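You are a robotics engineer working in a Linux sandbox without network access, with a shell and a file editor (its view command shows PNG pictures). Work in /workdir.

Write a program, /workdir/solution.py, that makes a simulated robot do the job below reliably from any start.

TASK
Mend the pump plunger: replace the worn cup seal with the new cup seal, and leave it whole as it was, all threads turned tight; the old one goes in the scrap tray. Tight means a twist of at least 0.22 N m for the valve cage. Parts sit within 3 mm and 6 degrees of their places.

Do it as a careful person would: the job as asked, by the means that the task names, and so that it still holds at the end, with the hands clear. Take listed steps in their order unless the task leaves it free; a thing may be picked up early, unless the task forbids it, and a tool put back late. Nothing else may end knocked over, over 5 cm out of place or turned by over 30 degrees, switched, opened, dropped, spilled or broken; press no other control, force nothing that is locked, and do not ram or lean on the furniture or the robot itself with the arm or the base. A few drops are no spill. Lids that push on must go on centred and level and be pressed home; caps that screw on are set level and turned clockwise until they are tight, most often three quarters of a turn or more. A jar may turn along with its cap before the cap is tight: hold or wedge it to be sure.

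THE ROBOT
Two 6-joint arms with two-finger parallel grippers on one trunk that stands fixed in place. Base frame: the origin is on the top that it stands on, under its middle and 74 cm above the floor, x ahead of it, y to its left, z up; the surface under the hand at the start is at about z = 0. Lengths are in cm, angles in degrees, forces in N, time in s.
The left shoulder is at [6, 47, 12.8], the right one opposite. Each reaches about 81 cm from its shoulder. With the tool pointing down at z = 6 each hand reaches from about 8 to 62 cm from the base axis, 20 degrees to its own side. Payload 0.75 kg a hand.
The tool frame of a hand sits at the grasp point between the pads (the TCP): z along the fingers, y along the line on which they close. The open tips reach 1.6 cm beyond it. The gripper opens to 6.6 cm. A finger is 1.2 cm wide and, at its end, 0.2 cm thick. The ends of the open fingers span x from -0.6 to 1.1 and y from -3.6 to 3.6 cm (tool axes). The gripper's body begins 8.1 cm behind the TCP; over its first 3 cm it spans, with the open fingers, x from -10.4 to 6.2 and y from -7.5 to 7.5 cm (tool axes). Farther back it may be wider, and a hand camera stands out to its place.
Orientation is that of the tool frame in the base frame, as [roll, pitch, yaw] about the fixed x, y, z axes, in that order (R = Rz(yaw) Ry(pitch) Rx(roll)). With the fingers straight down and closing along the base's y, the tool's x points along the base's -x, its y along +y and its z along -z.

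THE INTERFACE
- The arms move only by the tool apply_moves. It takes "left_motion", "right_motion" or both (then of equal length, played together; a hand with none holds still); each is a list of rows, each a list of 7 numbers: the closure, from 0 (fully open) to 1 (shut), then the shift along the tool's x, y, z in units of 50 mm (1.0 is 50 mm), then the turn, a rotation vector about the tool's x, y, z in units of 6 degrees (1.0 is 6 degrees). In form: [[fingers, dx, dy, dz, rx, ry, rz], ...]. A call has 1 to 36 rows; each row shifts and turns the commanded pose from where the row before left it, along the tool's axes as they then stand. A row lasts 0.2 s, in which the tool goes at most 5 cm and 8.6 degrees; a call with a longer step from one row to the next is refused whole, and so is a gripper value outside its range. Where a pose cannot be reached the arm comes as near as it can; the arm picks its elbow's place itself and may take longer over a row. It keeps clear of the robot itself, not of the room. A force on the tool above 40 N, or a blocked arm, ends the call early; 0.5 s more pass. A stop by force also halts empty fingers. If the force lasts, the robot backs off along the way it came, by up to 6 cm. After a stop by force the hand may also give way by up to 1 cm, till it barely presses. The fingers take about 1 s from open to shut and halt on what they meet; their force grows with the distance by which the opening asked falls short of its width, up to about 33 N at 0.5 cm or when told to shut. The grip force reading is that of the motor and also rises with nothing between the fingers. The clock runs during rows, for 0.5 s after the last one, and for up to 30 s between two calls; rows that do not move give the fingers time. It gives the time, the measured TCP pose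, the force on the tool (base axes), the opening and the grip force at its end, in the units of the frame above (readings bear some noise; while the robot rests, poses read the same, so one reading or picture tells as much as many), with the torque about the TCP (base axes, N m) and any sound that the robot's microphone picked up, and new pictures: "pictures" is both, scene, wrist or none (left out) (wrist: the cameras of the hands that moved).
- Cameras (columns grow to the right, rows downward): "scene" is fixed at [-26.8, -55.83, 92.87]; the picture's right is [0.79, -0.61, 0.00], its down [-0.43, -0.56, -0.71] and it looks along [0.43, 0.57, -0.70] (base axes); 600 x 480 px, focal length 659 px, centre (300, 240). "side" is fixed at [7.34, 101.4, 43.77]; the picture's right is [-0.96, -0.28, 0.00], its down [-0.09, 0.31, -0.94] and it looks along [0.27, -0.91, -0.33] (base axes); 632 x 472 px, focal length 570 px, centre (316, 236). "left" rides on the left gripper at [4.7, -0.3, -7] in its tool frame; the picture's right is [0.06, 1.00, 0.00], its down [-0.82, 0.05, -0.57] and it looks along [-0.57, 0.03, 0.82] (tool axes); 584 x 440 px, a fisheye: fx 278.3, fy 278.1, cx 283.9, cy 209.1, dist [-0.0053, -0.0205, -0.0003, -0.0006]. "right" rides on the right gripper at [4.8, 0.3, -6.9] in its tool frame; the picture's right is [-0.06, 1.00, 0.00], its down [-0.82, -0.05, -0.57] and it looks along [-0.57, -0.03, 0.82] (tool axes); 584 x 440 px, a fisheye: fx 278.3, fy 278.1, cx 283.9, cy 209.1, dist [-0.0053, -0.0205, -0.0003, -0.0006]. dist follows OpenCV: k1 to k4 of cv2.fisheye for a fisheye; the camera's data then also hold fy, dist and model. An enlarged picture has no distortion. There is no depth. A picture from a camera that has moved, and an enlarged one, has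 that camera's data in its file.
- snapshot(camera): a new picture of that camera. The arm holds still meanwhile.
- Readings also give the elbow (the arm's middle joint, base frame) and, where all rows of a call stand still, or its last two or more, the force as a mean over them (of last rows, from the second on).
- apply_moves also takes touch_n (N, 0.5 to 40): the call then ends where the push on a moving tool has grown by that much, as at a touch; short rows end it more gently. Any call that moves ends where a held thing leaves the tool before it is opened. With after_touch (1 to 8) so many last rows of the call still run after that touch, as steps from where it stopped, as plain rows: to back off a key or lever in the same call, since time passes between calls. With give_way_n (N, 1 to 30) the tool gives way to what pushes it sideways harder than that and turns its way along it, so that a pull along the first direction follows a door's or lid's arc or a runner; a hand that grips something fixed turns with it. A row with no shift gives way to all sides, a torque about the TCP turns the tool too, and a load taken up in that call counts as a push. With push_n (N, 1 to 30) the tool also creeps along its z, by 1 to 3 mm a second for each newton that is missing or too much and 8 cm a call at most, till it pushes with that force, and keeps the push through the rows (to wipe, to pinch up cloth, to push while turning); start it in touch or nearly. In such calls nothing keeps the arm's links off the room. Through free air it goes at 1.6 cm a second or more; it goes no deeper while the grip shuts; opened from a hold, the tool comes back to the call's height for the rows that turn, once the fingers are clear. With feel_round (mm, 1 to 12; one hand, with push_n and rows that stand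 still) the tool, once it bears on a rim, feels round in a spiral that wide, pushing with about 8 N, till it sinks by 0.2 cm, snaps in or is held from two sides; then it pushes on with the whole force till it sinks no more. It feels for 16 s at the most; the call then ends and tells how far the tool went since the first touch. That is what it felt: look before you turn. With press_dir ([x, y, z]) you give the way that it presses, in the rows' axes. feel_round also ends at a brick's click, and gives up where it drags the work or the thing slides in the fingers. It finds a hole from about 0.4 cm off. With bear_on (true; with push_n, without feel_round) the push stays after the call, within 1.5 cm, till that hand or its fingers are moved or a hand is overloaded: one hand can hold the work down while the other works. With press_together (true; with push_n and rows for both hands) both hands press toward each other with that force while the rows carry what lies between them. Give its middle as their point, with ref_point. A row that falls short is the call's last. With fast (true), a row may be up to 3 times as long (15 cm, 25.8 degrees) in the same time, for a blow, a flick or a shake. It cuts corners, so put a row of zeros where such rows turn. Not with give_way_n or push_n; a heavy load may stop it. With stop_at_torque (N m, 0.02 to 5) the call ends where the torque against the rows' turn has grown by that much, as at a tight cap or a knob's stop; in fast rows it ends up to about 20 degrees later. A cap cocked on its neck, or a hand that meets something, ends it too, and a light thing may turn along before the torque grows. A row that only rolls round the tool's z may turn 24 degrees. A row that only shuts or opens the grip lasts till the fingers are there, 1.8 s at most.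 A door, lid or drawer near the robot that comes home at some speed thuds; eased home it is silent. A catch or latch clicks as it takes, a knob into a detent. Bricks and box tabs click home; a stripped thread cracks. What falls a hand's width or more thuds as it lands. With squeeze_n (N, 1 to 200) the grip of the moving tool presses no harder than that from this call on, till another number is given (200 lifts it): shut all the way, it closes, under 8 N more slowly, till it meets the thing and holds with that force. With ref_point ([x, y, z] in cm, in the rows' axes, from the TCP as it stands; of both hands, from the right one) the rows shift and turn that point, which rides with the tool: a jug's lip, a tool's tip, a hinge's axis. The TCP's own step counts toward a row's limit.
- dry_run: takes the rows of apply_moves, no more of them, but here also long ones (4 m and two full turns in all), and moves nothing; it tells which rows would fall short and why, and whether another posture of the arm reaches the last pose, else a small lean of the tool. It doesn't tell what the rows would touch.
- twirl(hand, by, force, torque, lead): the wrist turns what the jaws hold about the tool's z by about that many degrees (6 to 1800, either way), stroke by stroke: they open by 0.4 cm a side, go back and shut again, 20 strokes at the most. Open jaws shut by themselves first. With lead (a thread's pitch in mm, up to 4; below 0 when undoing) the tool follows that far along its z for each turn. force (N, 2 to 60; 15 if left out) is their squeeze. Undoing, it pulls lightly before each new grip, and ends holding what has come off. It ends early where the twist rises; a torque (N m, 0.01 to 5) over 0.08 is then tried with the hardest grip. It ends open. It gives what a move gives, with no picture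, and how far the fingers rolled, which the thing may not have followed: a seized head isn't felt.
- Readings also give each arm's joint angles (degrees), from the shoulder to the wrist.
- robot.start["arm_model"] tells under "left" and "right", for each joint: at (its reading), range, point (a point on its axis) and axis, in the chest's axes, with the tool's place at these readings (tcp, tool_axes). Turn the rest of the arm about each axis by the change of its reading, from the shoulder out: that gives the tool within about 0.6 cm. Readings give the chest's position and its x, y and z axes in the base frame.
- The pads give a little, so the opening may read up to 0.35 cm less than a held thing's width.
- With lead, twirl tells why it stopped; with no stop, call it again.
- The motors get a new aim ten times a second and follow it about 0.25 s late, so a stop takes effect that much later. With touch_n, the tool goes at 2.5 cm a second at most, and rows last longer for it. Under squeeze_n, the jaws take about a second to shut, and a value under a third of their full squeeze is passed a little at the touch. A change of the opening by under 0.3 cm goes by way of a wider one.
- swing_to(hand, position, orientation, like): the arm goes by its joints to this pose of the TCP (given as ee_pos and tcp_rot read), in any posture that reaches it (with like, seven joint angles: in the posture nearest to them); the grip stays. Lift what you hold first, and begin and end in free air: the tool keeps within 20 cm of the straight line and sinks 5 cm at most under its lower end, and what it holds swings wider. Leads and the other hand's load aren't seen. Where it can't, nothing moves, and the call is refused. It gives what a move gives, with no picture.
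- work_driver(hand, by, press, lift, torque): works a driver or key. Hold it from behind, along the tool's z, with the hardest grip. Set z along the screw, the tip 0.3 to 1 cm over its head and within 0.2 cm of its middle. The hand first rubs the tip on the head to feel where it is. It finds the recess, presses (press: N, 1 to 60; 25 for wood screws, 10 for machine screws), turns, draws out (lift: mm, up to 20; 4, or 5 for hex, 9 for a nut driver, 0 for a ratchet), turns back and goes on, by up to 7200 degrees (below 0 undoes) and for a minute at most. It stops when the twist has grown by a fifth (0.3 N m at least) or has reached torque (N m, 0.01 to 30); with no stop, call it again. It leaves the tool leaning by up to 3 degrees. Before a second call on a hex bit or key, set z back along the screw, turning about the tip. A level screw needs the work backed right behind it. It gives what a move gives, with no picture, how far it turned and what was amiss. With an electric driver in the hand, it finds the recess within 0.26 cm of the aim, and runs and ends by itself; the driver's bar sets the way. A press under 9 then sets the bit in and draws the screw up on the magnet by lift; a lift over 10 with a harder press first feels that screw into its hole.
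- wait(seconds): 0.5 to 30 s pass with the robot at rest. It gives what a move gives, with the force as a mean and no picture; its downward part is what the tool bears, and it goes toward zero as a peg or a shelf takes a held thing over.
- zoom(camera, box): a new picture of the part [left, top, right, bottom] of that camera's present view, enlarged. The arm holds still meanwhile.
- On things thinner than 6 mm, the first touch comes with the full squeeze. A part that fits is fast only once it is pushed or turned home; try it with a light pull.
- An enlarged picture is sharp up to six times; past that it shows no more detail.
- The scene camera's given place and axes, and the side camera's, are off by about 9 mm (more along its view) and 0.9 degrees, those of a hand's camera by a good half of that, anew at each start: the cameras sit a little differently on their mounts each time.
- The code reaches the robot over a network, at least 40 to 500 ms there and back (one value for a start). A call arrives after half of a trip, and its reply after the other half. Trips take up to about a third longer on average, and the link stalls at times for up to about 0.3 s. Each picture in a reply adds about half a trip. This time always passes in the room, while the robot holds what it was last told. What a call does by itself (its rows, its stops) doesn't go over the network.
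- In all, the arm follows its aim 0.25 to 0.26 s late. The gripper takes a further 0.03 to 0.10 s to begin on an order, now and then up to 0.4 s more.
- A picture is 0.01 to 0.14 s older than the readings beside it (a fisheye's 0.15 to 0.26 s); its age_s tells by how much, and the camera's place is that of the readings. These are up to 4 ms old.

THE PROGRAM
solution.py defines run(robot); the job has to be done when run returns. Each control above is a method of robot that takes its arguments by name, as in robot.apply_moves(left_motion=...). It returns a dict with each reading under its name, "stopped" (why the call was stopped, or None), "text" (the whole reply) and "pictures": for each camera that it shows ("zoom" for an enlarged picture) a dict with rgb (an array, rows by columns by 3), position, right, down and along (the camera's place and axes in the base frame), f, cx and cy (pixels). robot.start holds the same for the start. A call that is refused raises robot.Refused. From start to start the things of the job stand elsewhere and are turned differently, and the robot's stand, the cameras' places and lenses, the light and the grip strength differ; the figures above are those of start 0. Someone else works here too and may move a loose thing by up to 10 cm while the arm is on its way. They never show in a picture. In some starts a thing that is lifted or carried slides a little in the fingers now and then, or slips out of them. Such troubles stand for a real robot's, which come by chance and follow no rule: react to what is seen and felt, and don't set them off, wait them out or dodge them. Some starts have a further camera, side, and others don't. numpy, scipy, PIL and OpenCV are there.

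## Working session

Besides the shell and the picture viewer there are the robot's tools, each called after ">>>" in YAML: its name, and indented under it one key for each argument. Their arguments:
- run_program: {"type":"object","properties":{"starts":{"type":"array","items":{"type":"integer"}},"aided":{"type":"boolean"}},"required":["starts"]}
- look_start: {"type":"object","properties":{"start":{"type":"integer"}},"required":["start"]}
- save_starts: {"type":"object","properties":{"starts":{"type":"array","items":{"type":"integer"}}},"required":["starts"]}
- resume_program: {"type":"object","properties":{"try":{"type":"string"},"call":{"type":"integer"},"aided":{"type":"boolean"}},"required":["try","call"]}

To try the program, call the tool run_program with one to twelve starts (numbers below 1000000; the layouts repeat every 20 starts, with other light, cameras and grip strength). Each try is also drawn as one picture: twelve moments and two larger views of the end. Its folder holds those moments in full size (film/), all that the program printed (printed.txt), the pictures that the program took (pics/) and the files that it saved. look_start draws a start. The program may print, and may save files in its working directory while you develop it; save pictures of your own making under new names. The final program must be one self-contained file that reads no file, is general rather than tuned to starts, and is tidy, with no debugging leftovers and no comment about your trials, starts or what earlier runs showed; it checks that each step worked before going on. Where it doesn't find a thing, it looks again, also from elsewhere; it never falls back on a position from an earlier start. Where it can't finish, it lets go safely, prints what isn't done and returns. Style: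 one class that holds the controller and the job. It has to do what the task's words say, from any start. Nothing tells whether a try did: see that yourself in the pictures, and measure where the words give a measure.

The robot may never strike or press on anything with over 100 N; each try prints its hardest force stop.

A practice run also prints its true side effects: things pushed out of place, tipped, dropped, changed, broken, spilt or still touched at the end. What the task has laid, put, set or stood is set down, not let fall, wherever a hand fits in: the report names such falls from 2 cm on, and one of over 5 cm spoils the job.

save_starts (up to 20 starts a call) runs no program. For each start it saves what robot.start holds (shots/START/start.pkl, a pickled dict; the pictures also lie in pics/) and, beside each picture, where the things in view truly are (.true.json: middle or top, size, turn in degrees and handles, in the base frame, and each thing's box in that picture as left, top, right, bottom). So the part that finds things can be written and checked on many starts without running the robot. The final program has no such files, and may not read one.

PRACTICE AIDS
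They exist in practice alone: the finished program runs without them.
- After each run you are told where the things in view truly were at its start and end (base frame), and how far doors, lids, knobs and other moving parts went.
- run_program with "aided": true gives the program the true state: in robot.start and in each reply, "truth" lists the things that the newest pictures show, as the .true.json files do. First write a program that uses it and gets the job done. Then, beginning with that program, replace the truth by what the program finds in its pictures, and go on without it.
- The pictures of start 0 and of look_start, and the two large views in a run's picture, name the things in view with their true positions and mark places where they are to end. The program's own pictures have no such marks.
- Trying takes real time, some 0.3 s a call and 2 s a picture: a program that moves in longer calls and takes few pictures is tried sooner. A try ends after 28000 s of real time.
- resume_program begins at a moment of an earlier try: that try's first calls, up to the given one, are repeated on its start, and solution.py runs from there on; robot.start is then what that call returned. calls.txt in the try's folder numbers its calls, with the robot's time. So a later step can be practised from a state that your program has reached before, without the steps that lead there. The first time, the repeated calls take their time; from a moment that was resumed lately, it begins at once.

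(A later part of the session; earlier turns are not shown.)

```bash
cd /workdir && cat src/d_parts.py src/e_room.py
```

```text
    # ---- seeing the parts and the tray ----

    def size(self, name):
        """A part's radius and height."""
        return np.max(self.PARTS[name]["section"], 0)

    def hull(self, name, pose):
        """Points all round a part."""
        rings = [self.circle(radius, height, 12) for radius, height in self.PARTS[name]["section"]]
        return self.carry(pose, np.vstack(rings))

    def middle(self, name, pose):
        return self.carry(pose, self.UP * self.size(name)[1] / 2)

    def spins(self, name):
        """The turns about its own axis at which a part looks different: the cage alone has a hexagon."""
        return (0, .35, -.35) if name == self.CAGE else (0,)

    def off_axis(self, position):
        """The distance from the plunger's axis."""
        return np.linalg.norm(position[:2] - self.plate[:2, 3])

    def on_stem(self, pose):
        return self.off_axis(pose[:3, 3]) < .8 and pose[2, 2] > .9 and pose[2, 3] < self.STEM_TOP

    def in_sight(self, view, name, pose, points, behind=-.1):
        """Which of a part's points show past the stem, the fingers and the part itself, taken from so far behind."""
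        section = np.round(np.multiply(self.PARTS[name]["section"], 50) + [0, 10]).astype(np.int32)
        solid = cv2.erode(cv2.fillPoly(np.zeros((400, 150), np.uint8), [section], 1), np.ones((3, 3)))
        rays = self.carry(np.linalg.inv(pose), view["pose"][:3, 3]) - points
        rays /= np.linalg.norm(rays, axis=1)[:, None]
        passed = points[:, None] + rays[:, None] * np.arange(-behind, 5, .1)[:, None]
        rows = np.clip(passed[..., 2] * 50 + 10.5, 0, 399).astype(int)
        columns = np.minimum(np.hypot(passed[..., 0], passed[..., 1]) * 50 + .5, 149).astype(int)
        points, foot = self.carry(pose, points), self.plate[:3, 3]
        behind_stem = self.hidden(points - foot, view["pose"][:3, 3] - foot, [(1.03, self.SEATS[0], self.STEM_TOP - .3)])
        return ~(solid[rows, columns].any(1) | behind_stem | self.behind_fingers(view, points))

    def part_outline(self, view, name, pose):
        """The edges of a part that show in this view."""
        section, eye = np.array(self.PARTS[name]["section"]), self.carry(np.linalg.inv(pose), view["pose"][:3, 3])
        corners = section[self.PARTS[name]["edges"]]
        rings = np.vstack([self.circle(radius, height, int(18 * radius)) for radius, height in corners])
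        edges = [np.hstack([rings, np.cross(self.UP, rings), np.zeros_like(rings)])]
        if name == self.CAGE:
            edges.append(self.polygon(self.circle(self.HEX, self.size(name)[1], 6), 8))
        for low, high in zip(section, section[1:]):
            if min(low[0], high[0]) > 1.8 and high[1] > low[1] + .5 and np.hypot(*eye[:2]) > 3 * low[0]:
                for side in (1, -1):
                    angle = np.arctan2(eye[1], eye[0]) + side * np.arccos(low[0] / np.hypot(*eye[:2]))
                    ends = [[radius * np.cos(angle), radius * np.sin(angle), height] for radius, height in (low, high)]
                    edges.append(self.polygon(ends, 3, closed=False))
        edges = np.vstack(edges)
        # Rubber shows no sharp inner edges, so a seal is fitted by its silhouette alone.
        return edges[self.in_sight(view, name, pose, edges[:, :3], 5 if "seal" in name else -.1)]

    def colour_share(self, view, name, pose, shifts=((0, 0, 0),)):
        """How much of what shows of a part has its colour, for each of these shifts of it."""
        strips = self.polygon(np.insert(self.PARTS[name]["section"], 1, 0, 1), 2)[:, :6].reshape(-1, 2, 3)
        points, along = np.vstack([strips @ self.turn(self.UP * step * np.pi / 8) for step in range(16)]).transpose(1, 0, 2)
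        rays = self.carry(np.linalg.inv(pose), view["pose"][:3, 3]) - points
        areas = np.abs((np.cross(along, np.cross(self.UP, points)) * rays).sum(1)) * self.in_sight(view, name, pose, points)
        mask = self.coloured(view, self.PARTS[name]["colour"])
        coloured = self.seen_through(view, mask, self.carry(pose, points)[:, None] + shifts)
        return areas @ coloured / (areas.sum() + 1)

    def align(self, view, name, pose, span):
        """The pose shifted across the view, by up to span cm, to where the part meets the most edges and its colour."""
        edges = self.part_outline(view, name, pose)
        if len(edges) < 12:
            return pose
        step = max(span * self.scale(view, pose) / 14, 1.2)
        shifts = np.mgrid[-14:15, -14:15].reshape(2, -1).T * span / 14 @ view["pose"][:3, :2].T
        tried = self.project(view, self.carry(pose, edges[:, :3])[:, None] + shifts)
        image = cv2.GaussianBlur(view["image"], (0, 0), step / 2)
        across = self.edge_normals(view, pose, edges)[1][:, None] * step
        strength = np.linalg.norm(self.sample(image, tried - across) - self.sample(image, tried + across), axis=2)
        scores = np.tanh(strength / 14).mean(0) + self.colour_share(view, name, pose, shifts)
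        return self.nudged(pose, shifts[scores.argmax()])

    def fit_part(self, view, name, guesses, stiffness, enough=.85, span=1.0, rounds=1):
        """The best fit of a part from these guesses: how well it has the part's edges and colour, and its pose.

        Each further round starts anew from poses scattered about the best fits."""
        view, chance = self.toned(view, guesses[0]), np.random.default_rng(0)
        if "seal" in name:
            view["image"] = view["image"] * np.float32([.2, 1, 2])
        outline, fits = partial(self.part_outline, view, name), []
        for _ in range(rounds + 1):
            for guess in guesses:
                spin = np.r_[0, 0, 0, .2 * guess[:3, 2]]
                loosened = np.linalg.inv(np.linalg.inv(stiffness) + np.outer(spin, spin))
                pose, _, share = self.fit(view, outline, self.align(view, name, guess, span), loosened, (7, 4, 3, 2))
                fits.append((share * min(self.colour_share(view, name, pose)[0] / self.PARTS[name]["tinted"], 1), pose))
                if fits[-1][0] > enough:
                    return fits[-1]
            fits.sort(key=lambda fit: -fit[0])
            span, guesses = .8, [self.nudged(pose, *chance.normal(0, .35 * np.diag(stiffness).reshape(2, 3) ** -.5))
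                                 for score, pose in fits[:4] * 6 if score > .3]
        return fits[0]

    def resting_poses(self, view, name, middle, tilts):
        """The poses, at these tilts, of a part on the table that is seen in the direction of this point."""
        eye, height, poses = view["pose"][:3, 3], self.size(name)[1], []
        for tilt in np.radians(tilts):
            for yaw in np.linspace(0, 2 * np.pi, int(20 * np.sin(tilt) + 1.5), endpoint=False):
                for spin in self.spins(name):
                    axes = Rotation.from_euler("zyz", [spin, tilt, yaw]).as_matrix()
                    pose = self.pose(-height / 2 * axes[:, 2], axes)
                    level = -self.hull(name, pose)[:, 2].min()
                    poses.append(self.nudged(pose, eye + (middle - eye) * (eye[2] - level) / (eye[2] - middle[2])))
        return poses

    def fit_loose(self, view, name, spot):
        """The best fit of a part that stands or lies on the table near a spot, or leans on something there."""
        rests = self.PARTS[name]["rests"]
        flat = self.fit_part(view, name, self.resting_poses(view, name, spot, rests),
                             self.stiffness([1, 1, .3], [.5, .5, 15]), enough=.9, span=2.2, rounds=3)
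        if not .25 < flat[0] < .85 or self.room_at(spot, name) > 5:
            return flat
        leaning = self.fit_part(view, name, self.resting_poses(view, name, spot, range(14, max(rests) - 9, 19)),
                                self.stiffness([1, 1, .5], [12, 12, 15]), enough=.9, span=2.2, rounds=3)
        return leaning if leaning[0] > max(flat[0] + .1, .75) else flat

    def spot_part(self, hand, name):
        """Looks over the table for a part from where the hand is; True if it was found."""
        part, (radius, height) = self.PARTS[name], self.size(name)
        wide = self.look(hand)
        self.carve(wide)
        self.spot_tray(wide)
        spots = self.patches(wide, part["colour"], radius + .3, min(height, 3) * .6)
        spots = [spot for spot in spots if self.room_at(spot, name, self.CAGE_TOP + 1) > 1.5][:6]
        if name in self.place:
            spots.sort(key=lambda spot: np.linalg.norm(spot[:2] - self.place[name][:2, 3]) > 4)
        alike = [self.middle(other, pose) for other, pose in self.place.items()
                 if other != name and self.PARTS[other]["colour"] == part["colour"]]
        best = least = max(part["match"], .6)
        for spot in spots:
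            ray = self.unit(spot - wide["pose"][:3, 3])
            if best < .8 and all(np.linalg.norm(np.cross(middle - spot, ray)) > 1.8 for middle in alike):
                view = self.look_at(hand, spot + self.circle(1.5 + max(radius, height * .7), 0, 8), 6)
                score, pose = self.fit_loose(view, name, spot)
                middle, hull = self.middle(name, pose), self.hull(name, pose)
                in_view = (self.framed(view, self.project(view, hull)) & ~self.behind_fingers(view, hull)).mean() > .85
                apart = self.off_axis(middle) > 3.5 and all(np.linalg.norm(middle - other) > 1.3 for other in alike)
                if score > best and in_view and apart:
                    best, self.place[name] = score, pose
        return best > least

    def check_part(self, hand, name, *guesses):
        """Looks whether a part is at one of these poses, and notes just where it is."""
        view = self.look_at(hand, np.vstack([self.hull(name, guess) for guess in guesses]), 25)
        score, pose = self.fit_part(view, name, guesses, self.stiffness(.3, [1.5, 1.5, 10]))
        there = score > self.PARTS[name]["match"] and min(np.linalg.norm((pose - guess)[:3, 3]) for guess in guesses) < 1
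        if there:
            self.place[name] = pose
        return there

    def holds(self, hand):
        return hand in self.held and self.state[hand + "_opening"] > self.SHUT + .25

    def check_hold(self, hand):
        """Measures how the part sits in the fingers; False if it has left them."""
        if self.holds(hand):
            name, hold = self.held[hand]
            view = self.look_at(hand, self.hull(name, self.tool(hand) @ hold), 35)
            spins = [self.pose(axes=self.turn(self.UP * yaw)) for yaw in self.spins(name)]
            if "seal" in name or name == "spacer":
                spins.append(self.pose(self.UP * self.size(name)[1], np.diag([1, -1, -1])))
            slides = [self.pose()] + [self.pose([0, 0, .4], self.turn([0, pitch, 0])) for pitch in (0, .2, -.2, .4, -.4)]
            guesses = [view["tool"] @ slide @ hold @ spin for slide in slides for spin in spins]
            score, pose = self.fit_part(view, name, guesses, self.stiffness(.4, 4))
            if score > self.PARTS[name]["match"]:
                self.held[hand] = name, np.linalg.inv(view["tool"]) @ pose
            self.state = self.robot.wait(seconds=.5)
        return self.holds(hand)

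    def spot_tray(self, view, least=.7):
        found = self.footprint(view, "red", self.TRAY, least)
        self.tray = self.tray if found is None else found
        return found is not None

    def in_tray(self, name):
        middle = self.middle(name, np.linalg.inv(self.tray) @ self.place[name])
        return (np.abs(middle) < self.TRAY - [2, 2, .6]).all()

    # ---- room to move: obstacles are posts of x, y and height ----

    def carve(self, view):
        """Lowers the skyline to what a camera saw the table through."""
        table = cv2.morphologyEx(1 - self.coloured(view, "grey", "brown", "black"), cv2.MORPH_OPEN, np.ones((3, 3)))
        _, labels, stats, _ = cv2.connectedComponentsWithStats(table, connectivity=4)
        table = cv2.morphologyEx(table & (stats[labels, cv2.CC_STAT_AREA] > 4000), cv2.MORPH_CLOSE, np.ones((17, 17)))
        for level in (0, 3, 6, 9, 13, 17, 22):
            self.skyline[(self.seen_through(view, table, self.grid(level)) > .5) & (self.skyline > level)] = level

    def obstacles(self, but=None):
        """All that stands on the table, but for one part."""
        fixtures = self.grid(0)
        fixtures[..., 2] = cv2.morphologyEx(self.skyline, cv2.MORPH_OPEN, np.ones((3, 3)))
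        plunger = np.vstack([self.plate_outline()[::2, :3], self.circle(3.5, 2.4, 24), self.circle(1, self.STEM_TOP, 8)])
        rim = self.polygon(self.CORNERS * (self.TRAY - [.2, .2, 0]), 20)[:, :3]
        trunk = self.circle(4.5, self.TALLEST, 28)
        if but in self.place:
            fixtures[np.linalg.norm((fixtures - self.middle(but, self.place[but]))[..., :2], axis=2) < 3.2] = 0
        posts = [fixtures[fixtures[..., 2] > 0], trunk, self.carry(self.plate, plunger), self.carry(self.tray, rim)]
        return np.vstack(posts + [self.hull(name, pose) for name, pose in self.place.items() if name != but])

    def room_at(self, spot, but, height=0):
        """The distance from a spot to the nearest obstacle over this height."""
        posts = self.obstacles(but)
        return np.linalg.norm(posts[posts[:, 2] > height, :2] - spot[:2], axis=1).min()

    def free_spots(self, hand, taker):
        """A choice of places on the table where a hand can leave a part for the taker, the handiest first."""
        spots, posts = self.grid(0).reshape(-1, 3), self.obstacles()
        spots = spots[(spots[:, 0] > 6) & (np.abs(spots[:, 1]) < 40)]
        spots = spots[(np.abs(self.distance(hand, spots) - 40) < 17) & (np.abs(self.distance(taker, spots) - 40) < 17)]
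        apart = cdist(spots[:, :2], posts[:, :2])
        free = (apart.min(1) > 3.2) & (np.abs(self.carry(np.linalg.inv(self.tray), spots)) > self.TRAY).any(1)
        room = np.minimum((apart - np.interp(posts[:, 2], *self.BULK)).min(1), 3)
        far = np.linalg.norm(spots - self.plate[:3, 3], axis=1) + .5 * np.maximum(self.distance(hand, spots), 42)
        # The little ground that both hands reach is kept for parts that have to change hands.
        shared = self.distance(self.other(hand), spots) < 60
        spots = spots[free][np.argsort((far + 10 * shared - 8 * room)[free])][:450]
        return [spot for spot in spots[::len(spots) // 30 + 1] if taker == hand or
                self.choose((taker, self.downward(taker, spot + 2 * self.UP, twist)) for twist in self.TWISTS)]

    def finger_points(self, opening=SPAN):
        return np.array([[x + lean * back, side * (opening / 2 + thick * (.2 + .48 * back)), self.TIP - back]
                         for back in range(9) for x, lean in ((-.15, -.33), (.9, .2))
                         for side in (1, -1) for thick in (0, 1)])

    @staticmethod
    def body_points():
        body = [[x, y, z] for x in np.linspace(-10.4, 6.2, 13) for y in np.linspace(-7.5, 7.5, 11) for z in (-7.8, -14, -21)
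                if (abs(y) < 3.1) + (abs(x) < 4) > (z < -15)]
        return np.array(body + [[x, y, -6] for x in (4.5, 6) for y in (-1.5, 0, 1.5)])

    def headroom(self, tool):
        """The height of the gripper's body above the table."""
        return self.carry(tool, self.body_points())[:, 2].min()

    def arm_points(self, hand, tool):
        """The underside of the arm, from the wrist to past the elbow, with the tool at this pose."""
        arm, wrist = self.arms[hand], self.carry(tool, -self.WRIST * self.UP)
        elbow, turns = arm["points"][2], arm["axes"] * (self.inverse(hand, tool) - arm["at"])[:, None]
        for joint in (1, 0):
            elbow = arm["points"][joint] + self.turn(turns[joint]) @ (elbow - arm["points"][joint])
        spine = np.vstack([np.linspace(wrist, elbow, 16), np.linspace(elbow, self.shoulder(hand), 16)[:6]]) - 3.5 * self.UP
        spine, across = spine[self.distance(hand, spine) > 18], np.cross(self.UP, self.outward(hand, wrist))
        return np.vstack([spine + side * across for side in (-3.5, 0, 3.5)])

    @staticmethod
    def nearness(points, posts):
        low, high = points.min(0, initial=np.inf) - 2, points.max(0, initial=-np.inf) + 2
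        posts = posts[((posts > low) & (posts < high))[:, :2].all(1)]
        return np.hypot(cdist(points[:, :2], posts[:, :2]), np.maximum(points[:, 2:] - posts[:, 2], 0)).min(initial=2)

    def clearance(self, hand, tool, gripper, posts, least=0):
        """How near the gripper's points and the arm come to the posts on their way down to this pose.

        It is little if they graze the table. The reckoning ends once it falls under least."""
        room = 3 * self.headroom(tool)
        for rise in (0, 10, 20):
            if room > least:
                passed = self.in_reach(hand, self.nudged(tool, rise * self.UP))
                room = min(room, self.nearness(self.carry(passed, gripper), posts))
        return min(room, self.nearness(self.arm_points(hand, tool), posts)) if room > least else room

    def travel(self, hand, goal):
        """Moves, by the lowest arc that clears everything on the way, to a pose or to clear air above it."""
        start, posts = self.tool(hand), self.obstacles()
        path = np.array([start] + self.line(hand, start, goal, 2.0))
        load = [self.hull(*self.held[hand])] if hand in self.held else []
        points = np.vstack([self.finger_points(), self.body_points(), *load])
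        needed = np.zeros(len(path))
        # A raised pose may have to be drawn in toward the shoulder, where something else stands; hence the rounds.
        for _ in range(3):
            for index, pose in enumerate(path):
                placed = self.carry(self.reachable(hand, pose), points)
                over, post = np.nonzero(cdist(placed[:, :2], posts[:, :2]) < 2)
                lack = np.r_[posts[post, 2] - placed[over, 2], -placed[:, 2]].max() + 1.5
                needed[index] = max(needed[index], pose[2, 3] + lack)
            heights = np.maximum(maximum_filter(needed, 3), path[:, 2, 3])
            for _ in range(len(path) ** 2):
                heights[1:-1] = np.maximum(heights[1:-1], (heights[:-2] + heights[2:]) / 2)
            path[:, 2, 3] = heights
        return self.go(hand, *path[int(heights[0] < start[2, 3] + .3):], pace=3.0)

    def hover(self, hand, position, twist=0.0):
        return self.travel(hand, self.in_reach(hand, self.downward(hand, position, twist)))

    def own_side(self, hand, position):
        """A position given for the left hand, mirrored for the right."""
        return np.multiply(position, [1, np.sign(self.shoulder(hand)[1]), 1])

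    def withdraw(self, hand):
        if not any(self.hover(hand, self.own_side(hand, [22, 33, 33])) for _ in range(3)):
            raise RuntimeError(f"the {hand} arm is held up")

    def use(self, hand):
        """Gives the middle of the table to this hand."""
        if self.working == self.other(hand):
            self.withdraw(self.working)
        self.working = hand

    # ---- searching ----

    def search(self, spot, hands, what, near=None):
        """Looks from place after place, first round about the position near, until spot(hand) has something to give."""
        stations = [(hand, self.own_side(hand, [x, y, 31]), twist) for x, y, twist in self.LOOKOUTS for hand in hands]
        if near is not None:
            hand = hands[0] if self.distance(hands[0], near) < 56 else self.nearest(near)
            stations[:0] = [(hand, self.carry(self.downward(hand, [*near[:2], 22], twist), [6, 0, 0]), twist)
                            for twist in (0, 100, -100)]
        for hand, position, twist in stations:
            self.use(hand)
            self.hover(hand, position, twist)
            found = spot(hand)
            if found:
                return found
        raise RuntimeError(f"no {what} is to be seen")

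    def calibrate_hand(self, hand):
        """Views the fingertips and the base plate in several postures; gives wide views taken on the way."""
        views = [self.look(hand)]
        self.search(lambda _: self.sight_fingers(hand) and self.spot_plate(self.look(hand)), [hand], "plunger")
        views.append(self.look(hand))
        above = self.plate[:3, 3] - 3 * self.outward(hand, self.plate[:3, 3])
        for height, twist in ((30, 0), (23, 110), (None, -110)):
            if height:
                self.go(hand, self.downward(hand, above + height * self.UP))
            self.roll(hand, twist - self.twist(hand, self.tool(hand)))
            views.append(self.look(hand))
            self.spot_plate(views[-1])
        self.roll(hand, 110)
        self.set_fingers(hand, 4.6)
        self.sight_fingers(hand)
        self.set_fingers(hand, self.SPAN)
        return views

    def survey(self):
        """Calibrates both arms and finds the plunger, its worn seal, the tray, the new seal and the free room."""
        for hand in self.HANDS:
            self.withdraw(hand)
        views = [view for hand in self.HANDS[::-1] for view in self.calibrate_hand(hand)]
        views, blue = [self.posed(view) for view in views], np.zeros(2)
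        for view in views:
            self.carve(view)
            toward = self.unit((view["pose"] - self.plate)[:3, 3] * [1, 1, 0])
            walls = self.plate[:3, 3] + 2.5 * toward + np.outer(np.add(self.SEATS[:3:2], .6), self.UP)
            blue += self.seen_through(view, self.coloured(view, "blue"), walls[None])[0]
        lower, upper = ("worn seal", "sound seal")[::1 if blue[0] <= blue[1] else -1]
        self.seat = dict(zip((lower, "spacer", upper, "pressure ring", self.CAGE), self.SEATS))
        self.place = {name: self.nudged(self.plate, seat * self.UP) for name, seat in self.seat.items()}
        hands = [self.working, self.other(self.working)]
        if not any(self.spot_tray(view) for view in views):
            self.search(lambda hand: self.spot_tray(self.look(hand)), hands, "scrap tray")
        self.search(lambda hand: self.spot_part(hand, "new seal"), hands, "new seal")

    def look_down_stem(self, name):
        """Whether a part sits on the stem, and if so how high."""
        hand = self.nearest(self.plate[:3, 3])
        self.use(hand)
        if name == self.CAGE:
            top, rises = self.CAGE_TOP + self.THREAD, (0, self.THREAD)
        else:
            top, rises = self.STEM_TOP + 1, np.arange(0, self.STEM_TOP - .5 - self.seat[name], 1.2)
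        self.hover(hand, self.plate[:3, 3] + (top + 3) * self.UP)
        return self.check_part(hand, name, *[self.nudged(self.plate, (self.seat[name] + rise) * self.UP, spin * self.UP)
                                             for rise in rises for spin in self.spins(name)])

    def find(self, name):
        """Finds a part around where it was last seen, else anywhere on the table."""
        last = self.place[name][:3, 3]
        if self.off_axis(last) > 6 or not self.look_down_stem(name):
            self.search(lambda hand: self.spot_part(hand, name), [self.working, self.other(self.working)], name, last)
```

```bash
cd /workdir && cat src/c_see.py; cat tools/final.sh; ls; ls tries 2>/dev/null | tail -20
```

```text
    # ---- cameras ----

    def camera_pose(self, picture):
        axes = np.column_stack([picture["right"], picture["down"], picture["along"]])
        return self.pose(picture["position"], Rotation.from_matrix(axes).as_matrix())

    def posed(self, view):
        """The view with the true poses of its hand and camera."""
        tool = self.corrected(view["hand"], view["read"])
        return dict(view, tool=tool, pose=tool @ self.true_mount(view["hand"]))

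    def view(self, hand, picture):
        """A picture with its camera's pose and, for each pixel, its tones and the material it is most like."""
        image = picture["rgb"].astype(np.float32)
        mixture = np.float32([[1 / 3, 1, -1], [1 / 3, 0, 2], [1 / 3, -1, -1]])
        tones = np.log(cv2.GaussianBlur(image, (0, 0), .8) + 8) @ mixture
        if hand not in self.wood:
            self.wood[hand] = np.median(tones[(tones > [4.2, .22, 0]).all(2)], 0)
        tones -= self.wood[hand]
        unlike = [(tones - np.float32(colour)) ** 2 @ np.float32([.12, 1, 5]) for colour in self.COLOURS.values()]
        read = self.camera_pose(picture) @ np.linalg.inv(self.mount[hand])
        return self.posed(dict(picture, hand=hand, read=read, opening=self.state[hand + "_opening"], image=image,
                               tones=tones * np.float32([45, 70, 50]), material=np.uint8(np.argmin(unlike, 0))))

    def look(self, hand):
        return self.view(hand, self.robot.snapshot(camera=hand)["pictures"][hand])

    def look_at(self, hand, points, margin=12):
        """An enlarged picture of these points from a hand's camera."""
        lens = dict(self.robot.start["pictures"][hand], pose=self.tool(hand) @ self.true_mount(hand))
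        pixels, size = self.project(lens, np.asarray(points)), np.array(lens["rgb"].shape[1::-1])
        low = np.clip(pixels.min(0) - margin, 0, size - 60)
        high = np.clip(pixels.max(0) + margin, low + 60, size)
        return self.view(hand, self.robot.zoom(camera=hand, box=[int(v) for v in (*low, *high)])["pictures"]["zoom"])

    @staticmethod
    def scale(view, pose):
        """Pixels per cm at a pose."""
        return view["f"] / max((pose - view["pose"])[:3, 3] @ view["pose"][:3, 2], 1)

    def toned(self, view, pose):
        """The view with its tones for an image, no finer than 30 pixels a cm at this pose."""
        factor = min(30 / self.scale(view, pose), 1)
        resized = {key: cv2.resize(view[key], None, fx=factor, fy=factor, interpolation=way) for key, way in
                   (("rgb", cv2.INTER_AREA), ("tones", cv2.INTER_AREA), ("material", cv2.INTER_NEAREST))}
        lens = {key: view[key] * factor for key in ("f", "fy", "cx", "cy") if key in view}
        return dict(view, **resized, **lens, image=resized["tones"])

    @staticmethod
    def project(view, points):
        local = (points - view["pose"][:3, 3]) @ view["pose"][:3, :3]
        if view.get("model") == "fisheye":
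            radius = np.hypot(local[..., 0], local[..., 1]) + 1e-9
            angle = np.minimum(np.arctan2(radius, local[..., 2]), 1.4)
            scale = angle * np.polyval([*view["dist"][::-1], 1], angle ** 2) / radius
        else:
            scale = 1 / np.maximum(local[..., 2], 1e-3)
        focal, centre = [view["f"], view.get("fy", view["f"])], [view["cx"] - .5, view["cy"] - .5]
        return local[..., :2] * scale[..., None] * focal + centre

    @staticmethod
    def sample(image, pixels):
        pixels = np.clip(pixels, -9, 9999).astype(np.float32)
        return cv2.remap(image, pixels[..., 0], pixels[..., 1], cv2.INTER_LINEAR, borderMode=cv2.BORDER_REPLICATE)

    @staticmethod
    def framed(view, pixels, margin=3):
        return ((pixels > margin) & (pixels < np.array(view["rgb"].shape[1::-1]) - 1 - margin)).all(-1)

    def coloured(self, view, *colours):
        return np.isin(view["material"], [list(self.COLOURS).index(colour) for colour in colours]).astype(np.uint8)

    @staticmethod
    def grid(height, step=1.0):
        """Points all over the work area at one height."""
        x, y = np.meshgrid(np.arange(-14, 66, step), np.arange(-52, 52.1, step), indexing="ij")
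        return np.dstack([x, y, np.full_like(x, height)])

    def seen_through(self, view, mask, points):
        """The mask's value in the direction of each point; nought outside the picture."""
        pixels = self.project(view, points)
        return self.sample(mask.astype(np.float32), pixels) * self.framed(view, pixels)

    def patches(self, view, colour, radius, height):
        """The middles of patches of this colour and about this size that lie on the table, the best first."""
        points = self.grid(height, .4)
        own = self.seen_through(view, self.coloured(view, colour), points)
        wood = self.seen_through(view, self.coloured(view, "wood", "red", "green"), points)
        inner = gaussian_filter(own, .7 * radius / .4)
        score = (inner - gaussian_filter(own, 1.6 * radius / .4)) * gaussian_filter(wood, 1.6 * radius / .4) ** 2
        peaks = (inner == maximum_filter(inner, int(radius / .4) | 1)) & (score > .02)
        return points[peaks][np.argsort(-score[peaks])]

    def footprint(self, view, colour, box, least=.42):
        """The pose of a box of this colour (half length, half width, height) on the table, or None if none shows."""
        solid = np.float32(self.coloured(view, colour)) - self.coloured(view, "wood")
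        points = self.grid(0, .25)
        solid = np.minimum(*(self.seen_through(view, solid, points + height * self.UP) for height in (0, box[2])))
        near, best = np.mgrid[-40:41, -40:41].transpose(1, 2, 0) * .25, None
        for yaw in np.radians(range(-90, 90, 4)):
            outside = (np.abs(near @ self.turn(yaw * self.UP)[:2, :2]) - box[:2]).max(2)
            kernel = np.clip(-8 * outside, -1, 1) * (outside < 1.3)
            _, score, _, (column, row) = cv2.minMaxLoc(cv2.filter2D(solid, -1, kernel / np.abs(kernel).sum()))
            if score > least:
                best, least = self.pose(points[row, column], self.turn(yaw * self.UP)), score
        return best

    # ---- outlines: rows of point, direction along the edge, and the colour that fades across it ----

    @staticmethod
    def polygon(corners, count, colour=(0, 0, 0), closed=True):
        corners = np.asarray(corners, float)
        sides = (np.roll(corners, -1, 0) - corners)[:len(corners) - (not closed)]
        parts = np.arange(1, count + 1) / (count + 1)
        points = (corners[:len(sides), None] + sides[:, None] * parts[:, None]).reshape(-1, 3)
        return np.hstack([points, np.repeat(sides, count, 0), np.tile(colour, (len(points), 1))])

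    @staticmethod
    def circle(radius, height, count):
        angles = np.arange(count) * 2 * np.pi / count
        return np.column_stack([radius * np.cos(angles), radius * np.sin(angles), np.full(count, height)])

    @staticmethod
    def hidden(points, eye, cylinders):
        """Which points lie behind upright cylinders (radius, foot, top) about the origin."""
        ray, result = eye - points, np.zeros(len(points), bool)
        nearest = -(points[:, :2] * ray[:, :2]).sum(1) / (ray[:, :2] ** 2).sum(1)
        for radius, foot, top in cylinders:
            enter, leave = np.sort(np.clip((np.array([[foot], [top]]) - points[:, 2]) / (ray[:, 2] + 1e-9), 0, 1), 0)
            passing = points[:, :2] + np.clip(nearest, enter, leave)[:, None] * ray[:, :2]
            result |= (np.linalg.norm(passing, axis=1) < radius) & (leave > enter)
        return result

    def behind_fingers(self, view, points):
        """Which points the fingers hide from their own camera."""
        into_tool = np.linalg.inv(view["tool"])
        eye, points = self.carry(into_tool, view["pose"][:3, 3]), self.carry(into_tool, points)
        back = np.arange(-.1, 7, .1)
        part = (self.TIP - back - eye[2]) / np.maximum(points[:, 2:] - eye[2], .1)
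        x, y = eye[0] + part * (points[:, :1] - eye[0]), eye[1] + part * (points[:, 1:2] - eye[1])
        depth = np.abs(y) - view["opening"] / 2
        return ((part < 1) & (depth > -.08) & (depth < .25 + .48 * back)
                & (x > -.25 - .33 * back) & (x < .98 + .2 * back)).any(1)

    def behind_hand(self, view, points):
        """Which points the fingers, or the part in them, hide."""
        result = self.behind_fingers(view, points)
        if view["hand"] in self.held:
            name, hold = self.held[view["hand"]]
            into_part = np.linalg.inv(view["tool"] @ hold)
            radius, height = self.size(name)
            eye = self.carry(into_part, view["pose"][:3, 3])
            result |= self.hidden(self.carry(into_part, points), eye, [(radius + .15, -.1, height)])
        return result

    def finger_outline(self, opening):
        edges = []
        for side in (1, -1):
            front, back = np.array([.86, opening / 2, self.TIP]), np.array([-.14, opening / 2, self.TIP])
            outer = front + [0, .134, 0]
            for line in ((outer + [.25, .6, -1.3], outer), (front, back), (back, back + [-.52, .133, -1.6])):
                edges.append(self.polygon((np.array(line) * [1, side, 1])[::side], 10, (-1, 0, 0), closed=False))
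        return np.vstack(edges)

    def plate_outline(self):
        edges = [self.polygon(self.CORNERS * self.PLATE, 30, (-.92, 1, 0))]
        for x in (-3, 3):
            for y in (-5, 5):
                edges.append(self.polygon(self.circle(.707, 1.31, 6) + [x, y, 0], 2, (1, 0, 0)))
        return np.vstack(edges)

    def edge_normals(self, view, pose, edges):
        pixels = self.project(view, self.carry(pose, edges[:, :3]))
        along = self.project(view, self.carry(pose, edges[:, :3] + 1e-3 * edges[:, 3:6])) - pixels
        return pixels, along[:, ::-1] * [-1, 1] / (np.linalg.norm(along, axis=1)[:, None] + 1e-12)

    def find_edges(self, image, pixels, normals, colours, reach):
        """For each pixel the offset along its normal to the best edge within reach, and that edge's strength."""
        offsets = np.arange(-reach - 3, reach + 3.1, .5)
        profile = self.sample(image, pixels[:, None] + normals[:, None] * offsets[:, None])
        fading = -2 * gaussian_filter1d(profile, 1.8, axis=1, order=1)
        strength = np.where(colours.any(1)[:, None], (fading * colours[:, None]).sum(2), np.linalg.norm(fading, axis=2))
        before, middle, after = strength[:, 5:-7], strength[:, 6:-6], strength[:, 7:-5]
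        peaks = np.where((middle >= before) & (middle >= after), middle, 0)
        best = np.arange(len(pixels)), (peaks / (1 + (offsets[6:-6] / reach) ** 2)).argmax(1)
        fine = (before[best] - after[best]) / (4 * (before[best] - 2 * middle[best] + after[best]) - 1e-9)
        return offsets[6:-6][best[1]] + np.clip(fine, -.5, .5), peaks[best]

    def fit(self, view, outline, pose, stiffness, reaches):
        """Fits a thing's pose so that its outline (a function of the pose) lies on the picture's edges.

        Gives the pose, its information matrix and the share of the outline that was found."""
        guess, information, share = pose, np.zeros((6, 6)), 0.0
        for reach in reaches:
            edges = outline(pose)
            edges = edges[self.framed(view, self.project(view, self.carry(pose, edges[:, :3])))]
            if len(edges) < 12:
                return pose, information, 0.0
            pixels, normals = self.edge_normals(view, pose, edges)
            offsets, strength = self.find_edges(view["image"], pixels, normals, edges[:, 6:], reach)
            found = strength > 2
            if found.sum() < 12:
                return pose, information, 0.0
            points, offsets = self.carry(pose, edges[found, :3]), offsets[found]
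            across = (self.project(view, points + np.eye(4, 3)[:, None] * 1e-3) * normals[found]).sum(2)
            slope = (across[:3] - across[3]).T * 1e3
            rows = np.hstack([slope, np.cross(points - pose[:3, 3], slope)])
            pull, miss = stiffness @ self.gap(guess, pose), offsets
            for floor in (reach / 2, reach / 4, .5, .5):
                weighted = rows.T / (max(floor, 1.5 * np.median(np.abs(miss))) ** 2 + miss ** 2)
                information = weighted @ rows
                step = np.linalg.solve(information + stiffness, pull + weighted @ offsets)
                miss = offsets - rows @ step
            pose, share = self.nudged(pose, step[:3], step[3:]), (np.abs(miss) < 1.3).sum() / len(found)
        return pose, information, share

    def levelled(self, pose, height):
        """The pose stood upright at this height."""
        return self.pose([*pose[:2, 3], height], self.turn(self.UP * np.arctan2(pose[1, 0], pose[0, 0])))

    @staticmethod
    def stiffness(cm, degrees):
        return np.diag(np.r_[np.broadcast_to(cm, 3), np.radians(np.broadcast_to(degrees, 3))] ** -2.0)

    # ---- calibration ----

    def record(self, hand, view, angles, pose, information):
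        spread = 4 * np.linalg.inv(information + self.stiffness(10, 30)) + np.linalg.inv(self.stiffness(.025, .06))
        self.sightings.append((hand, angles, np.linalg.inv(view["pose"]) @ pose, np.linalg.inv(spread)))
        self.calibrate()

    def sight_fingers(self, hand):
        """Finds the fingertips in their own camera, which tells where that camera sits."""
        edges = self.finger_outline(self.state[hand + "_opening"])
        view = dict(self.look_at(hand, self.carry(self.tool(hand), edges[:, :3]), 45), pose=self.true_mount(hand))
        fits = [self.fit(view, lambda _: edges, self.pose([x, y, 0]), self.stiffness(1, .4), (50, 25, 12, 6, 3))
                for x in (-.8, 0, .8) for y in (-.8, 0, .8)]
        pose, information, share = max(fits, key=lambda fit: fit[2])
        if share > .6:
            self.record(hand, view, None, pose, information)
        return share > .6

    def sight_plate(self, hand, guess):
        """Finds the base plate in a hand's camera, near a guess, and refines the calibration by it."""
        edges = self.plate_outline()
        stack = [(2.7, 3.2, 8.3), (2.0, 8.3, self.CAGE_TOP)]
        view = self.look_at(hand, self.carry(guess, edges[:, :3]), 16)

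        def outline(pose):
            eye = self.carry(np.linalg.inv(pose), view["pose"][:3, 3])
            return edges[~self.hidden(edges[:, :3], eye, stack) & ~self.behind_hand(view, self.carry(pose, edges[:, :3]))]

        fits = [self.fit(view, outline, guess, self.stiffness(1, 3), (*wide, 12, 6, 3, 3)) for wide in ((), (40, 24))]
        pose, information, share = max(fits, key=lambda fit: fit[2])
        if share < .7 or len(outline(pose)) < 50:
            return False
        if all(angles is None for _, angles, _, _ in self.sightings):
            self.plate = self.levelled(pose, 0)
        self.record(hand, view, self.inverse(hand, view["read"]), pose, information)
        return True

    def spot_plate(self, view):
        """Looks for the base plate in a wide view just taken, and sights it."""
        guess = self.footprint(view, "green", self.PLATE)
        if guess is not None and guess[:3, 0] @ self.plate[:3, 0] < 0:
            guess = self.nudged(guess, turn=np.pi * self.UP)
        return guess is not None and self.sight_plate(view["hand"], guess)
#!/bin/sh
cd /workdir; (cat src/[a-h]_*.py; printf '\n\ndef run(robot):\n    PlungerRepair(robot).run()\n') > solution.py; python3 -m py_compile solution.py
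__pycache__
pics
runs
shots
solution.py
src
start0
tools
```

```bash
cd /workdir && ls runs | tail -15; d=runs/019_start55; ls $d; cat $d/printed.txt | head -40; sed -n 285,335p $d/calls.txt | cut -c1-260; cat tools/raw.py; cat src/dev.py src/drop.py src/full.py; cat tools/build.sh
```

```text
018_start46
018_start47
018_start48
018_start49
019_start50
019_start51
019_start52
019_start53
019_start54
019_start55
019_start56
019_start57
019_start58
019_start59
020_start55
calls.txt
film
film.png
pics
printed.txt
solution.py
The valve cage stands against a twist of 0.51 N m, as read at the wrist.
The plunger is whole and tight with its new seal; the worn one lies in the scrap tray.
285 482.7 s apply_moves
286 483.9 s apply_moves
287 485.2 s apply_moves
288 486.8 s apply_moves
289 488.5 s apply_moves
290 489.9 s apply_moves
291 491.6 s apply_moves
292 493.2 s apply_moves
293 494.5 s apply_moves
294 494.8 s zoom
295 496.8 s apply_moves
296 502.1 s apply_moves
297 504.0 s apply_moves
298 504.2 s zoom
299 507.1 s apply_moves
300 508.9 s apply_moves
301 510.6 s apply_moves
302 512.2 s apply_moves
303 513.5 s apply_moves
304 515.2 s apply_moves
305 516.3 s apply_moves
306 517.8 s apply_moves
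307 520.9 s apply_moves
308 521.2 s snapshot
309 522.0 s zoom
310 526.6 s apply_moves
311 527.9 s apply_moves
312 528.2 s zoom
313 531.6 s apply_moves
314 532.9 s apply_moves
315 534.1 s apply_moves
316 535.4 s wait
317 537.1 s apply_moves
318 537.4 s zoom
319 538.9 s wait
320 543.1 s apply_moves
321 543.4 s zoom
322 544.9 s wait
323 546.4 s apply_moves
324 548.0 s apply_moves
325 549.5 s apply_moves
326 551.1 s apply_moves
327 552.8 s apply_moves
328 554.0 s apply_moves
329 554.3 s zoom
330 556.4 s apply_moves
331 559.9 s apply_moves
332 561.2 s apply_moves
333 561.5 s zoom
334 564.4 s apply_moves
335 564.7 s snapshot
import sys; sys.path.insert(0,'/workdir/tools')
from off import *
import cv2
ims=[]
for a in sys.argv[1:]:
    run,ks=a.split(':')
    for k in ks.split(','):
        f=sorted(glob.glob('/workdir/runs/%s/pics/%s*.png'%(run,k)))[0]
        ims.append((cv2.imread(f)[...,::-1].copy(),run+' '+f.split('/')[-1]))
sheet(ims,'/tmp/a.png',4,400,310)


import pickle, time, sys, traceback
np.set_printoptions(precision=2, suppress=True, linewidth=220)
TRUE = {'valve cage': 'valve cage', 'pressure ring': 'pressure ring', 'sound seal': 'cup seal', 'new seal': 'cup seal', 'spacer': 'seal spacer', 'worn seal': 'worn cup seal'}
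STATE = ('aim', 'grip', 'error', 'mount', 'wood', 'sightings', 'skyline', 'plate', 'tray', 'seat', 'place', 'held', 'working', 'doing', 'arms')
RESUME = None


class Spy:
    def __init__(s, robot, dev):
        s.r = robot; s.d = dev; s.start = robot.start; s.Refused = robot.Refused; s.n = 0; s.truth = robot.start.get('truth')
    def __getattr__(s, name):
        f = getattr(s.r, name)
        def call(**k):
            r = f(**k); s.n += 1
            if 'truth' in r and r.get('pictures'): s.truth = r['truth']
            s.d.calls.append((s.n, name, k, {a: b for a, b in r.items() if a != 'pictures'}, dict(s.d.aim)))
            if name in ('apply_moves', 'twirl', 'swing_to'):
                h = k.get('hand') or ('left' if 'left_motion' in k else 'right')
                old = s.d.state; s.d.state = r; T = s.d.tool(h); e = s.d.gap(s.d.aim[h], s.d.read(h)); s.d.state = old
                s.d.log('.', h[0], 'n%d' % len(k.get(h + '_motion', [])), 't%.0f' % r['time'], T[:3, 3], 'tilt', np.degrees(T[:2, 2]).round(1), 'lag', e[:3], 'F', r[h + '_wrist_force'], 'Mz', r[h + '_moment'][2], 'op', r[h + '_opening'], r[h + '_grip_force'], 'j6', r[h + '_joint angles'][6], ('STOP ' + r['stopped'][:70]) if r['stopped'] else '',
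                        *['TEXT ' + l[:90] for l in r['text'].split('\n') if l and not l.startswith(('left', 'right', 'time', 'chest', 'stop'))])
            return r
        return call


class Dev(PlungerRepair):
    def __init__(s, robot):
        s.out = open('log.txt', 'w'); s.calls = []; s.views = []; s.states = []; s.spy = Spy(robot, s); s.shares = []; s.depth = 0
        if RESUME: s.spy.start = pickle.load(open('/workdir/runs/%s/log.pkl' % RESUME[0], 'rb'))['start']
        super().__init__(s.spy)
        if RESUME: s.restore(*RESUME); return
        s.S = np.array([t for t in s.spy.truth if t['name'] == 'valve cage'][0]['centre']) * [1, 1, 0] if s.spy.truth else None
    def log(s, *a):
        print(' '.join(' '.join(['#%d' % s.spy.n, '>' * s.depth] + [str(x) for x in a]).replace('[ ', '[').split()), file=s.out, flush=True)
    def view(s, hand, picture):
        v = super().view(hand, picture); v['n'] = s.spy.n
        s.views.append(dict({k: x for k, x in v.items() if k not in ('image', 'rgb', 'tones', 'material')}, truth=s.spy.truth, by=[f.name for f in traceback.extract_stack()[-9:-1]]))
        return v
    def fit(s, *a, **k):
        r = super().fit(*a, **k); s.shares.append(r[2]); return r
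    def best(s):
        t = 'share %.2f/%d' % (max(s.shares, default=0), len(s.shares)); s.shares = []; return t
    def record(s, hand, view, angles, pose, information):
        g = s.gap(pose, s.plate if angles is not None else np.eye(4))
        super().record(hand, view, angles, pose, information)
        e = s.error[hand]
        s.log('SIGHT', 'plate' if angles is not None else 'fingers', hand, 'innov', g[:3], np.degrees(g[3:]), s.best(), '| q', np.degrees(e[:6]), 'cam', e[8:11], np.degrees(e[11:14]), 'plate', s.plate[:3, 3] if s.plate is not None else '')
    def fit_part(s, view, name, *a, **k):
        s.shares = []; r = score, p = super().fit_part(view, name, *a, **k)
        ts = [t for t in s.spy.truth or [] if t['name'] == TRUE[name]]
        tr = ['| true %s tilt %d' % (s.carry(s.plate, t['centre'] - s.S), t['tilt']) for t in ts]
        if score < .45: s.log('FIT', name, 'NONE score %.2f' % score, s.best(), *tr); return r
        c = s.carry(p, s.UP * s.size(name)[1] / 2); h = np.linalg.inv(view['tool']) @ p
        if ts:
            t = min(ts, key=lambda t: np.linalg.norm(s.carry(s.plate, t['centre'] - s.S) - c)); e = c - s.carry(s.plate, t['centre'] - s.S)
            tr = ['| err', e, 'true tilt', t['tilt'], 'BAD' * bool(np.abs(e).max() > .7)]
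        s.log('FIT', name, p[:3, 3], 'tilt %.0f' % np.degrees(np.arccos(min(p[2, 2], 1))), 'in tool', h[:3, 3], np.degrees(h[:2, 2]).round(), 'score %.2f' % score, s.best(), *tr)
        return r
    def choose(s, options, *a, **k):
        r = super().choose(options, *a, **k)
        if a: s.log('GRASP', r and (r[0], r[1][:3, 3], 'lean', np.degrees(np.arcsin(r[1][2, :2])).round(), 'twist %.0f room %.1f' % (s.twist(*r), s.clearance(*r, np.vstack([s.finger_points(), s.body_points()]), s.obstacles(a[0])))))
        return r
    def save(s):
        pickle.dump(dict(calls=s.calls, views=s.views, start=s.spy.start, error=s.error, plate=s.plate, wood=s.wood, states=s.states), open('log.pkl', 'wb'))
    def restore(s, run, n):
        L = pickle.load(open('/workdir/runs/%s/log.pkl' % run, 'rb'))
        s.__dict__.update(pickle.loads([x for x in L['states'] if x[0] <= n][-1][2]))
        s.aim = [c for c in L['calls'] if c[0] == n][0][4]; s.spy.start = L['start']; s.spy.n = n
        s.state = [c[3] for c in L['calls'] if c[0] <= n and 'left_ee_pos' in c[3]][-1]
        if s.state['stopped']: s.aim[s.working] = s.read(s.working)
        if L['start'].get('truth'): s.S = np.array([t for t in L['start']['truth'] if t['name'] == 'valve cage'][0]['centre']) * [1, 1, 0]


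def traced(name):
    def method(s, *a, **k):
        short = lambda x: x[:3, 3] if getattr(x, 'shape', 0) == (4, 4) else x if isinstance(x, (str, int, float, bool, np.bool_)) else [short(y) for y in x] if isinstance(x, tuple) else ''
        s.states.append((s.spy.n, name, pickle.dumps({k: getattr(s, k) for k in STATE})))
        s.log(name.upper(), *map(short, a)); s.depth += 1
        try: r = getattr(PlungerRepair, name)(s, *a, **k)
        finally: s.depth -= 1
        if r is not None and r is not True and r is not np.True_: s.log('=', name, short(r))
        if name == 'spot_tray' and r: s.log('TRAY', s.tray[:3, 3], [s.carry(s.plate, t['top'] - s.S) for t in s.spy.truth or [] if t['name'] == 'scrap'])
        if name == 'pull_tight': s.log('TORQUE', s.state[s.working + '_moment'])
        return r
    setattr(Dev, name, method)


for name in 'move survey calibrate_hand search find spot_part spot_tray spot_plate look_down_stem pick_loose pick_off_stem grip_at leave set_down scrap wiggle slide_on unscrew screw_on pull_tight stand_down release setting'.split():
    traced(name)


def run(robot):
    d = Dev(robot)
    try:
        experiment(d)
    except Exception:
        d.log(traceback.format_exc()); print(traceback.format_exc()[-700:])
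    finally:
        d.save()


def experiment(s):
    """Practice of the recovery: the fingers are opened for some parts somewhere on their way."""
    rng = np.random.default_rng(int(abs(s.state['left_ee_pos'][0]) * 1000) + SEED)
    done = {}
    plain = s.go

    def go(hand, *goals, **k):
        names = [f.name for f in traceback.extract_stack()]
        if names[-2] == 'travel' and s.holds(hand) and len(goals) > 3 and 'stand_down' not in names:
            name = s.held[hand][0]
            key = name, s.doing
            if key not in done:
                done[key] = rng.random() < CHANCE.get(name, .3)
                if done[key]:
                    high = [i for i in range(1, len(goals) - 1) if (goals[i] @ s.held[hand][1])[2, 3] > 8] or [2]
                    n = int(rng.choice(high))
                    plain(hand, *goals[:n], **k)
                    s.log('DROP', name, (s.tool(hand) @ s.held[hand][1] - s.plate)[:3, 3])
                    s.grip[hand] = 0.0
                    plain(hand, *goals[n:n + 2], **k)
                    s.set_fingers(hand, s.SHUT); s.state = s.robot.wait(seconds=1)
                    return False
        return plain(hand, *goals, **k)
    s.go = go
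    s.run()


SEED = 0
CHANCE = {'valve cage': .45, 'spacer': .45, 'worn seal': .4}


def experiment(s):
    s.run()
#!/bin/sh
cd /workdir; cat src/[a-h]_*.py src/dev.py "$@" > solution.py; python3 -m py_compile solution.py
```

```bash
cd /workdir && ls runs/020_start55; cmp solution.py /tmp/solution_019.py && echo same; cmp runs/020_start55/solution.py /tmp/solution_019.py; cat runs/020_start55/printed.txt | head; wc -l runs/020_start55/calls.txt; cat tools/lg.sh tools/sum.sh
```

```text
calls.txt
film
film.png
log.pkl
log.txt
pics
printed.txt
solution.py
same
runs/020_start55/solution.py /tmp/solution_019.py differ: byte 75412, line 1362
The valve cage stands against a twist of 0.54 N m, as read at the wrist.
The plunger is whole and tight with its new seal; the worn one lies in the scrap tray.
400 runs/020_start55/calls.txt
#!/bin/sh
# usage: lg.sh RUN [from to]
awk -F'[# ]' -v a=${2:-0} -v b=${3:-99999} '/^#/{n=$2} n>=a && n<=b' /workdir/runs/$1/log.txt
#!/bin/sh
# usage: sum.sh RUN from to : the log without the single moves
/workdir/tools/lg.sh $1 ${2:-0} ${3:-99999} | grep -v '> \. [lr] n.*j6 [-0-9.]*$\|^#[0-9]* \. [lr] n.*j6 [-0-9.]*$' | sed 's/ in tool \[[^]]*\] \[[^]]*\]//; s/ lag .*j6 [-0-9.]*//' | cut -c1-${4:-170}
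```

```bash
cd /workdir && tools/sum.sh 020_start55 60 330 | grep -v SIGHT | grep -n "MOVE\|STOP\|PICK_LOOSE\|GRASP\|FIND\|SEARCH\|RELEASE\|FIT valve\|FIT pressure\|=" | head -70
```

```text
1:#84 > FIT valve cage [25.89 -0.21 13.06] tilt 1 score 0.88 share 0.88/1 | err [0.05 -0.01 -0.03] true tilt 1
4:#85 >> = setting [19.95 -15.04 7.31]
5:#88 >> FIT valve cage [20.16 -14.94 1.7 ] tilt 1 score 0.86 share 0.86/30 | err [-0.06 -0.07 -0.09] true tilt 1
7:#91 >>> RELEASE right
8:#92 >>> = release valve cage
9:#93 >>> FIT valve cage [20.08 -14.94 -0.08] tilt 0 score 0.88 share 0.88/1 | err [-0.09 -0.01 -0.16] true tilt 0
10:#94 MOVE pressure ring table
13:#96 >>> FIT pressure ring [25.8 -0.11 7.52] tilt 0 score 0.96 share 0.96/1 | err [-0.04 -0.08 0.28] true tilt 0
15:#104 > FIT pressure ring [25.84 -0.02 13.59] tilt 0 score 0.99 share 0.99/1 | err [0. -0.09 0.05] true tilt 0
18:#105 >> = setting [ 8.01 -16.72 2.78]
19:#108 >> FIT pressure ring [ 8.06 -17.06 1.61] tilt 0 score 1.00 share 1.00/1 | err [-0.12 -0.09 0.07] true tilt 0
21:#111 >>> RELEASE right
22:#112 >>> = release pressure ring
23:#113 >>> FIT pressure ring [ 8.1 -16.94 0.04] tilt 0 score 1.00 share 1.00/1 | err [-0.08 -0.08 0. ] true tilt 0
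24:#114 MOVE sound seal table
32:#126 >> = setting [24.19 -25.76 1.82]
35:#132 >>> RELEASE right
36:#133 >>> = release sound seal
38:#135 MOVE spacer table
46:#148 >> = setting [38.21 -6.73 3.02]
49:#154 >>> RELEASE right
50:#155 >>> = release spacer
52:#157 MOVE worn seal tray
63:#172 >>> = setting [36.73 -21.05 2.23]
66:#178 >>>> RELEASE right
67:#179 >>>> = release worn seal
69:#181 MOVE new seal stem
70:#181 > PICK_LOOSE new seal
71:#181 >> GRASP ('left', array([27.12, 24.34, 2.26]), 'lean', array([-0., -0.]), 'twist -6 room 2.0')
77:#197 >> = setting [15.08 8.61 2.17]
80:#203 >>> RELEASE left
81:#204 >>> = release new seal
83:#206 > PICK_LOOSE new seal
84:#206 >> GRASP ('right', array([15.11, 9.15, 2.02]), 'lean', array([-0., -0.]), 'twist -7 room 2.0')
91:#233 >>> RELEASE right
92:#234 >>> = release new seal
94:#236 MOVE spacer stem
95:#236 > PICK_LOOSE spacer
96:#236 >> GRASP ('right', array([38.2 , -6.82, 3.1 ]), 'lean', array([-0., -0.]), 'twist -7 room 2.0')
103:#262 >>> RELEASE right
104:#263 >>> = release spacer
106:#265 MOVE sound seal stem
107:#265 > PICK_LOOSE sound seal
108:#265 >> GRASP ('right', array([24.33, -25.77, 1.94]), 'lean', array([0., 0.]), 'twist -7 room 2.0')
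115:#290 >>> RELEASE right
116:#291 >>> = release sound seal
118:#293 MOVE pressure ring stem
119:#293 > PICK_LOOSE pressure ring
120:#293 >> GRASP ('right', array([ 8.15, -16.66, 2.94]), 'lean', array([-0., 0.]), 'twist -7 room 2.0')
121:#296 >> FIT pressure ring [ 8.07 -16.93 0.07] tilt 0 score 1.00 share 1.00/1 | err [-0.11 -0.06 0.03] true tilt 0
123:#302 > FIT pressure ring [ 8.07 -17.08 1.61] tilt 0 score 1.00 share 1.00/1 | err [-0.11 -0.01 -0.03] true tilt 0
125:#305 >> FIT pressure ring [25.37 -0.03 13.42] tilt 0 score 0.96 share 0.96/1 | err [-0.06 -0.1 0.09] true tilt 0
127:#311 >>> RELEASE right
128:#312 >>> = release pressure ring
129:#313 >>> FIT pressure ring [25.75 -0.05 7.38] tilt 0 score 0.90 share 0.90/1 | err [-0.09 -0.03 0.14] true tilt 0
130:#314 MOVE valve cage stem
131:#314 > PICK_LOOSE valve cage
132:#314 >> GRASP ('right', array([20.22, -14.62, 7.02]), 'lean', array([0., 0.]), 'twist -0 room 2.0')
133:#317 >> FIT valve cage [20.12 -14.91 -0.1 ] tilt 0 score 0.92 share 0.92/1 | err [-0.06 0.02 -0.18] true tilt 0
135:#324 > FIT valve cage [19.93 -15.11 1.06] tilt 1 score 0.87 share 0.87/1 | err [-0.02 -0.04 -0.13] true tilt 1
137:#327 >> FIT valve cage [25.4 -0.24 13.22] tilt 1 score 0.84 share 0.84/42 | err [-0. 0.01 -0.07] true tilt 0
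```

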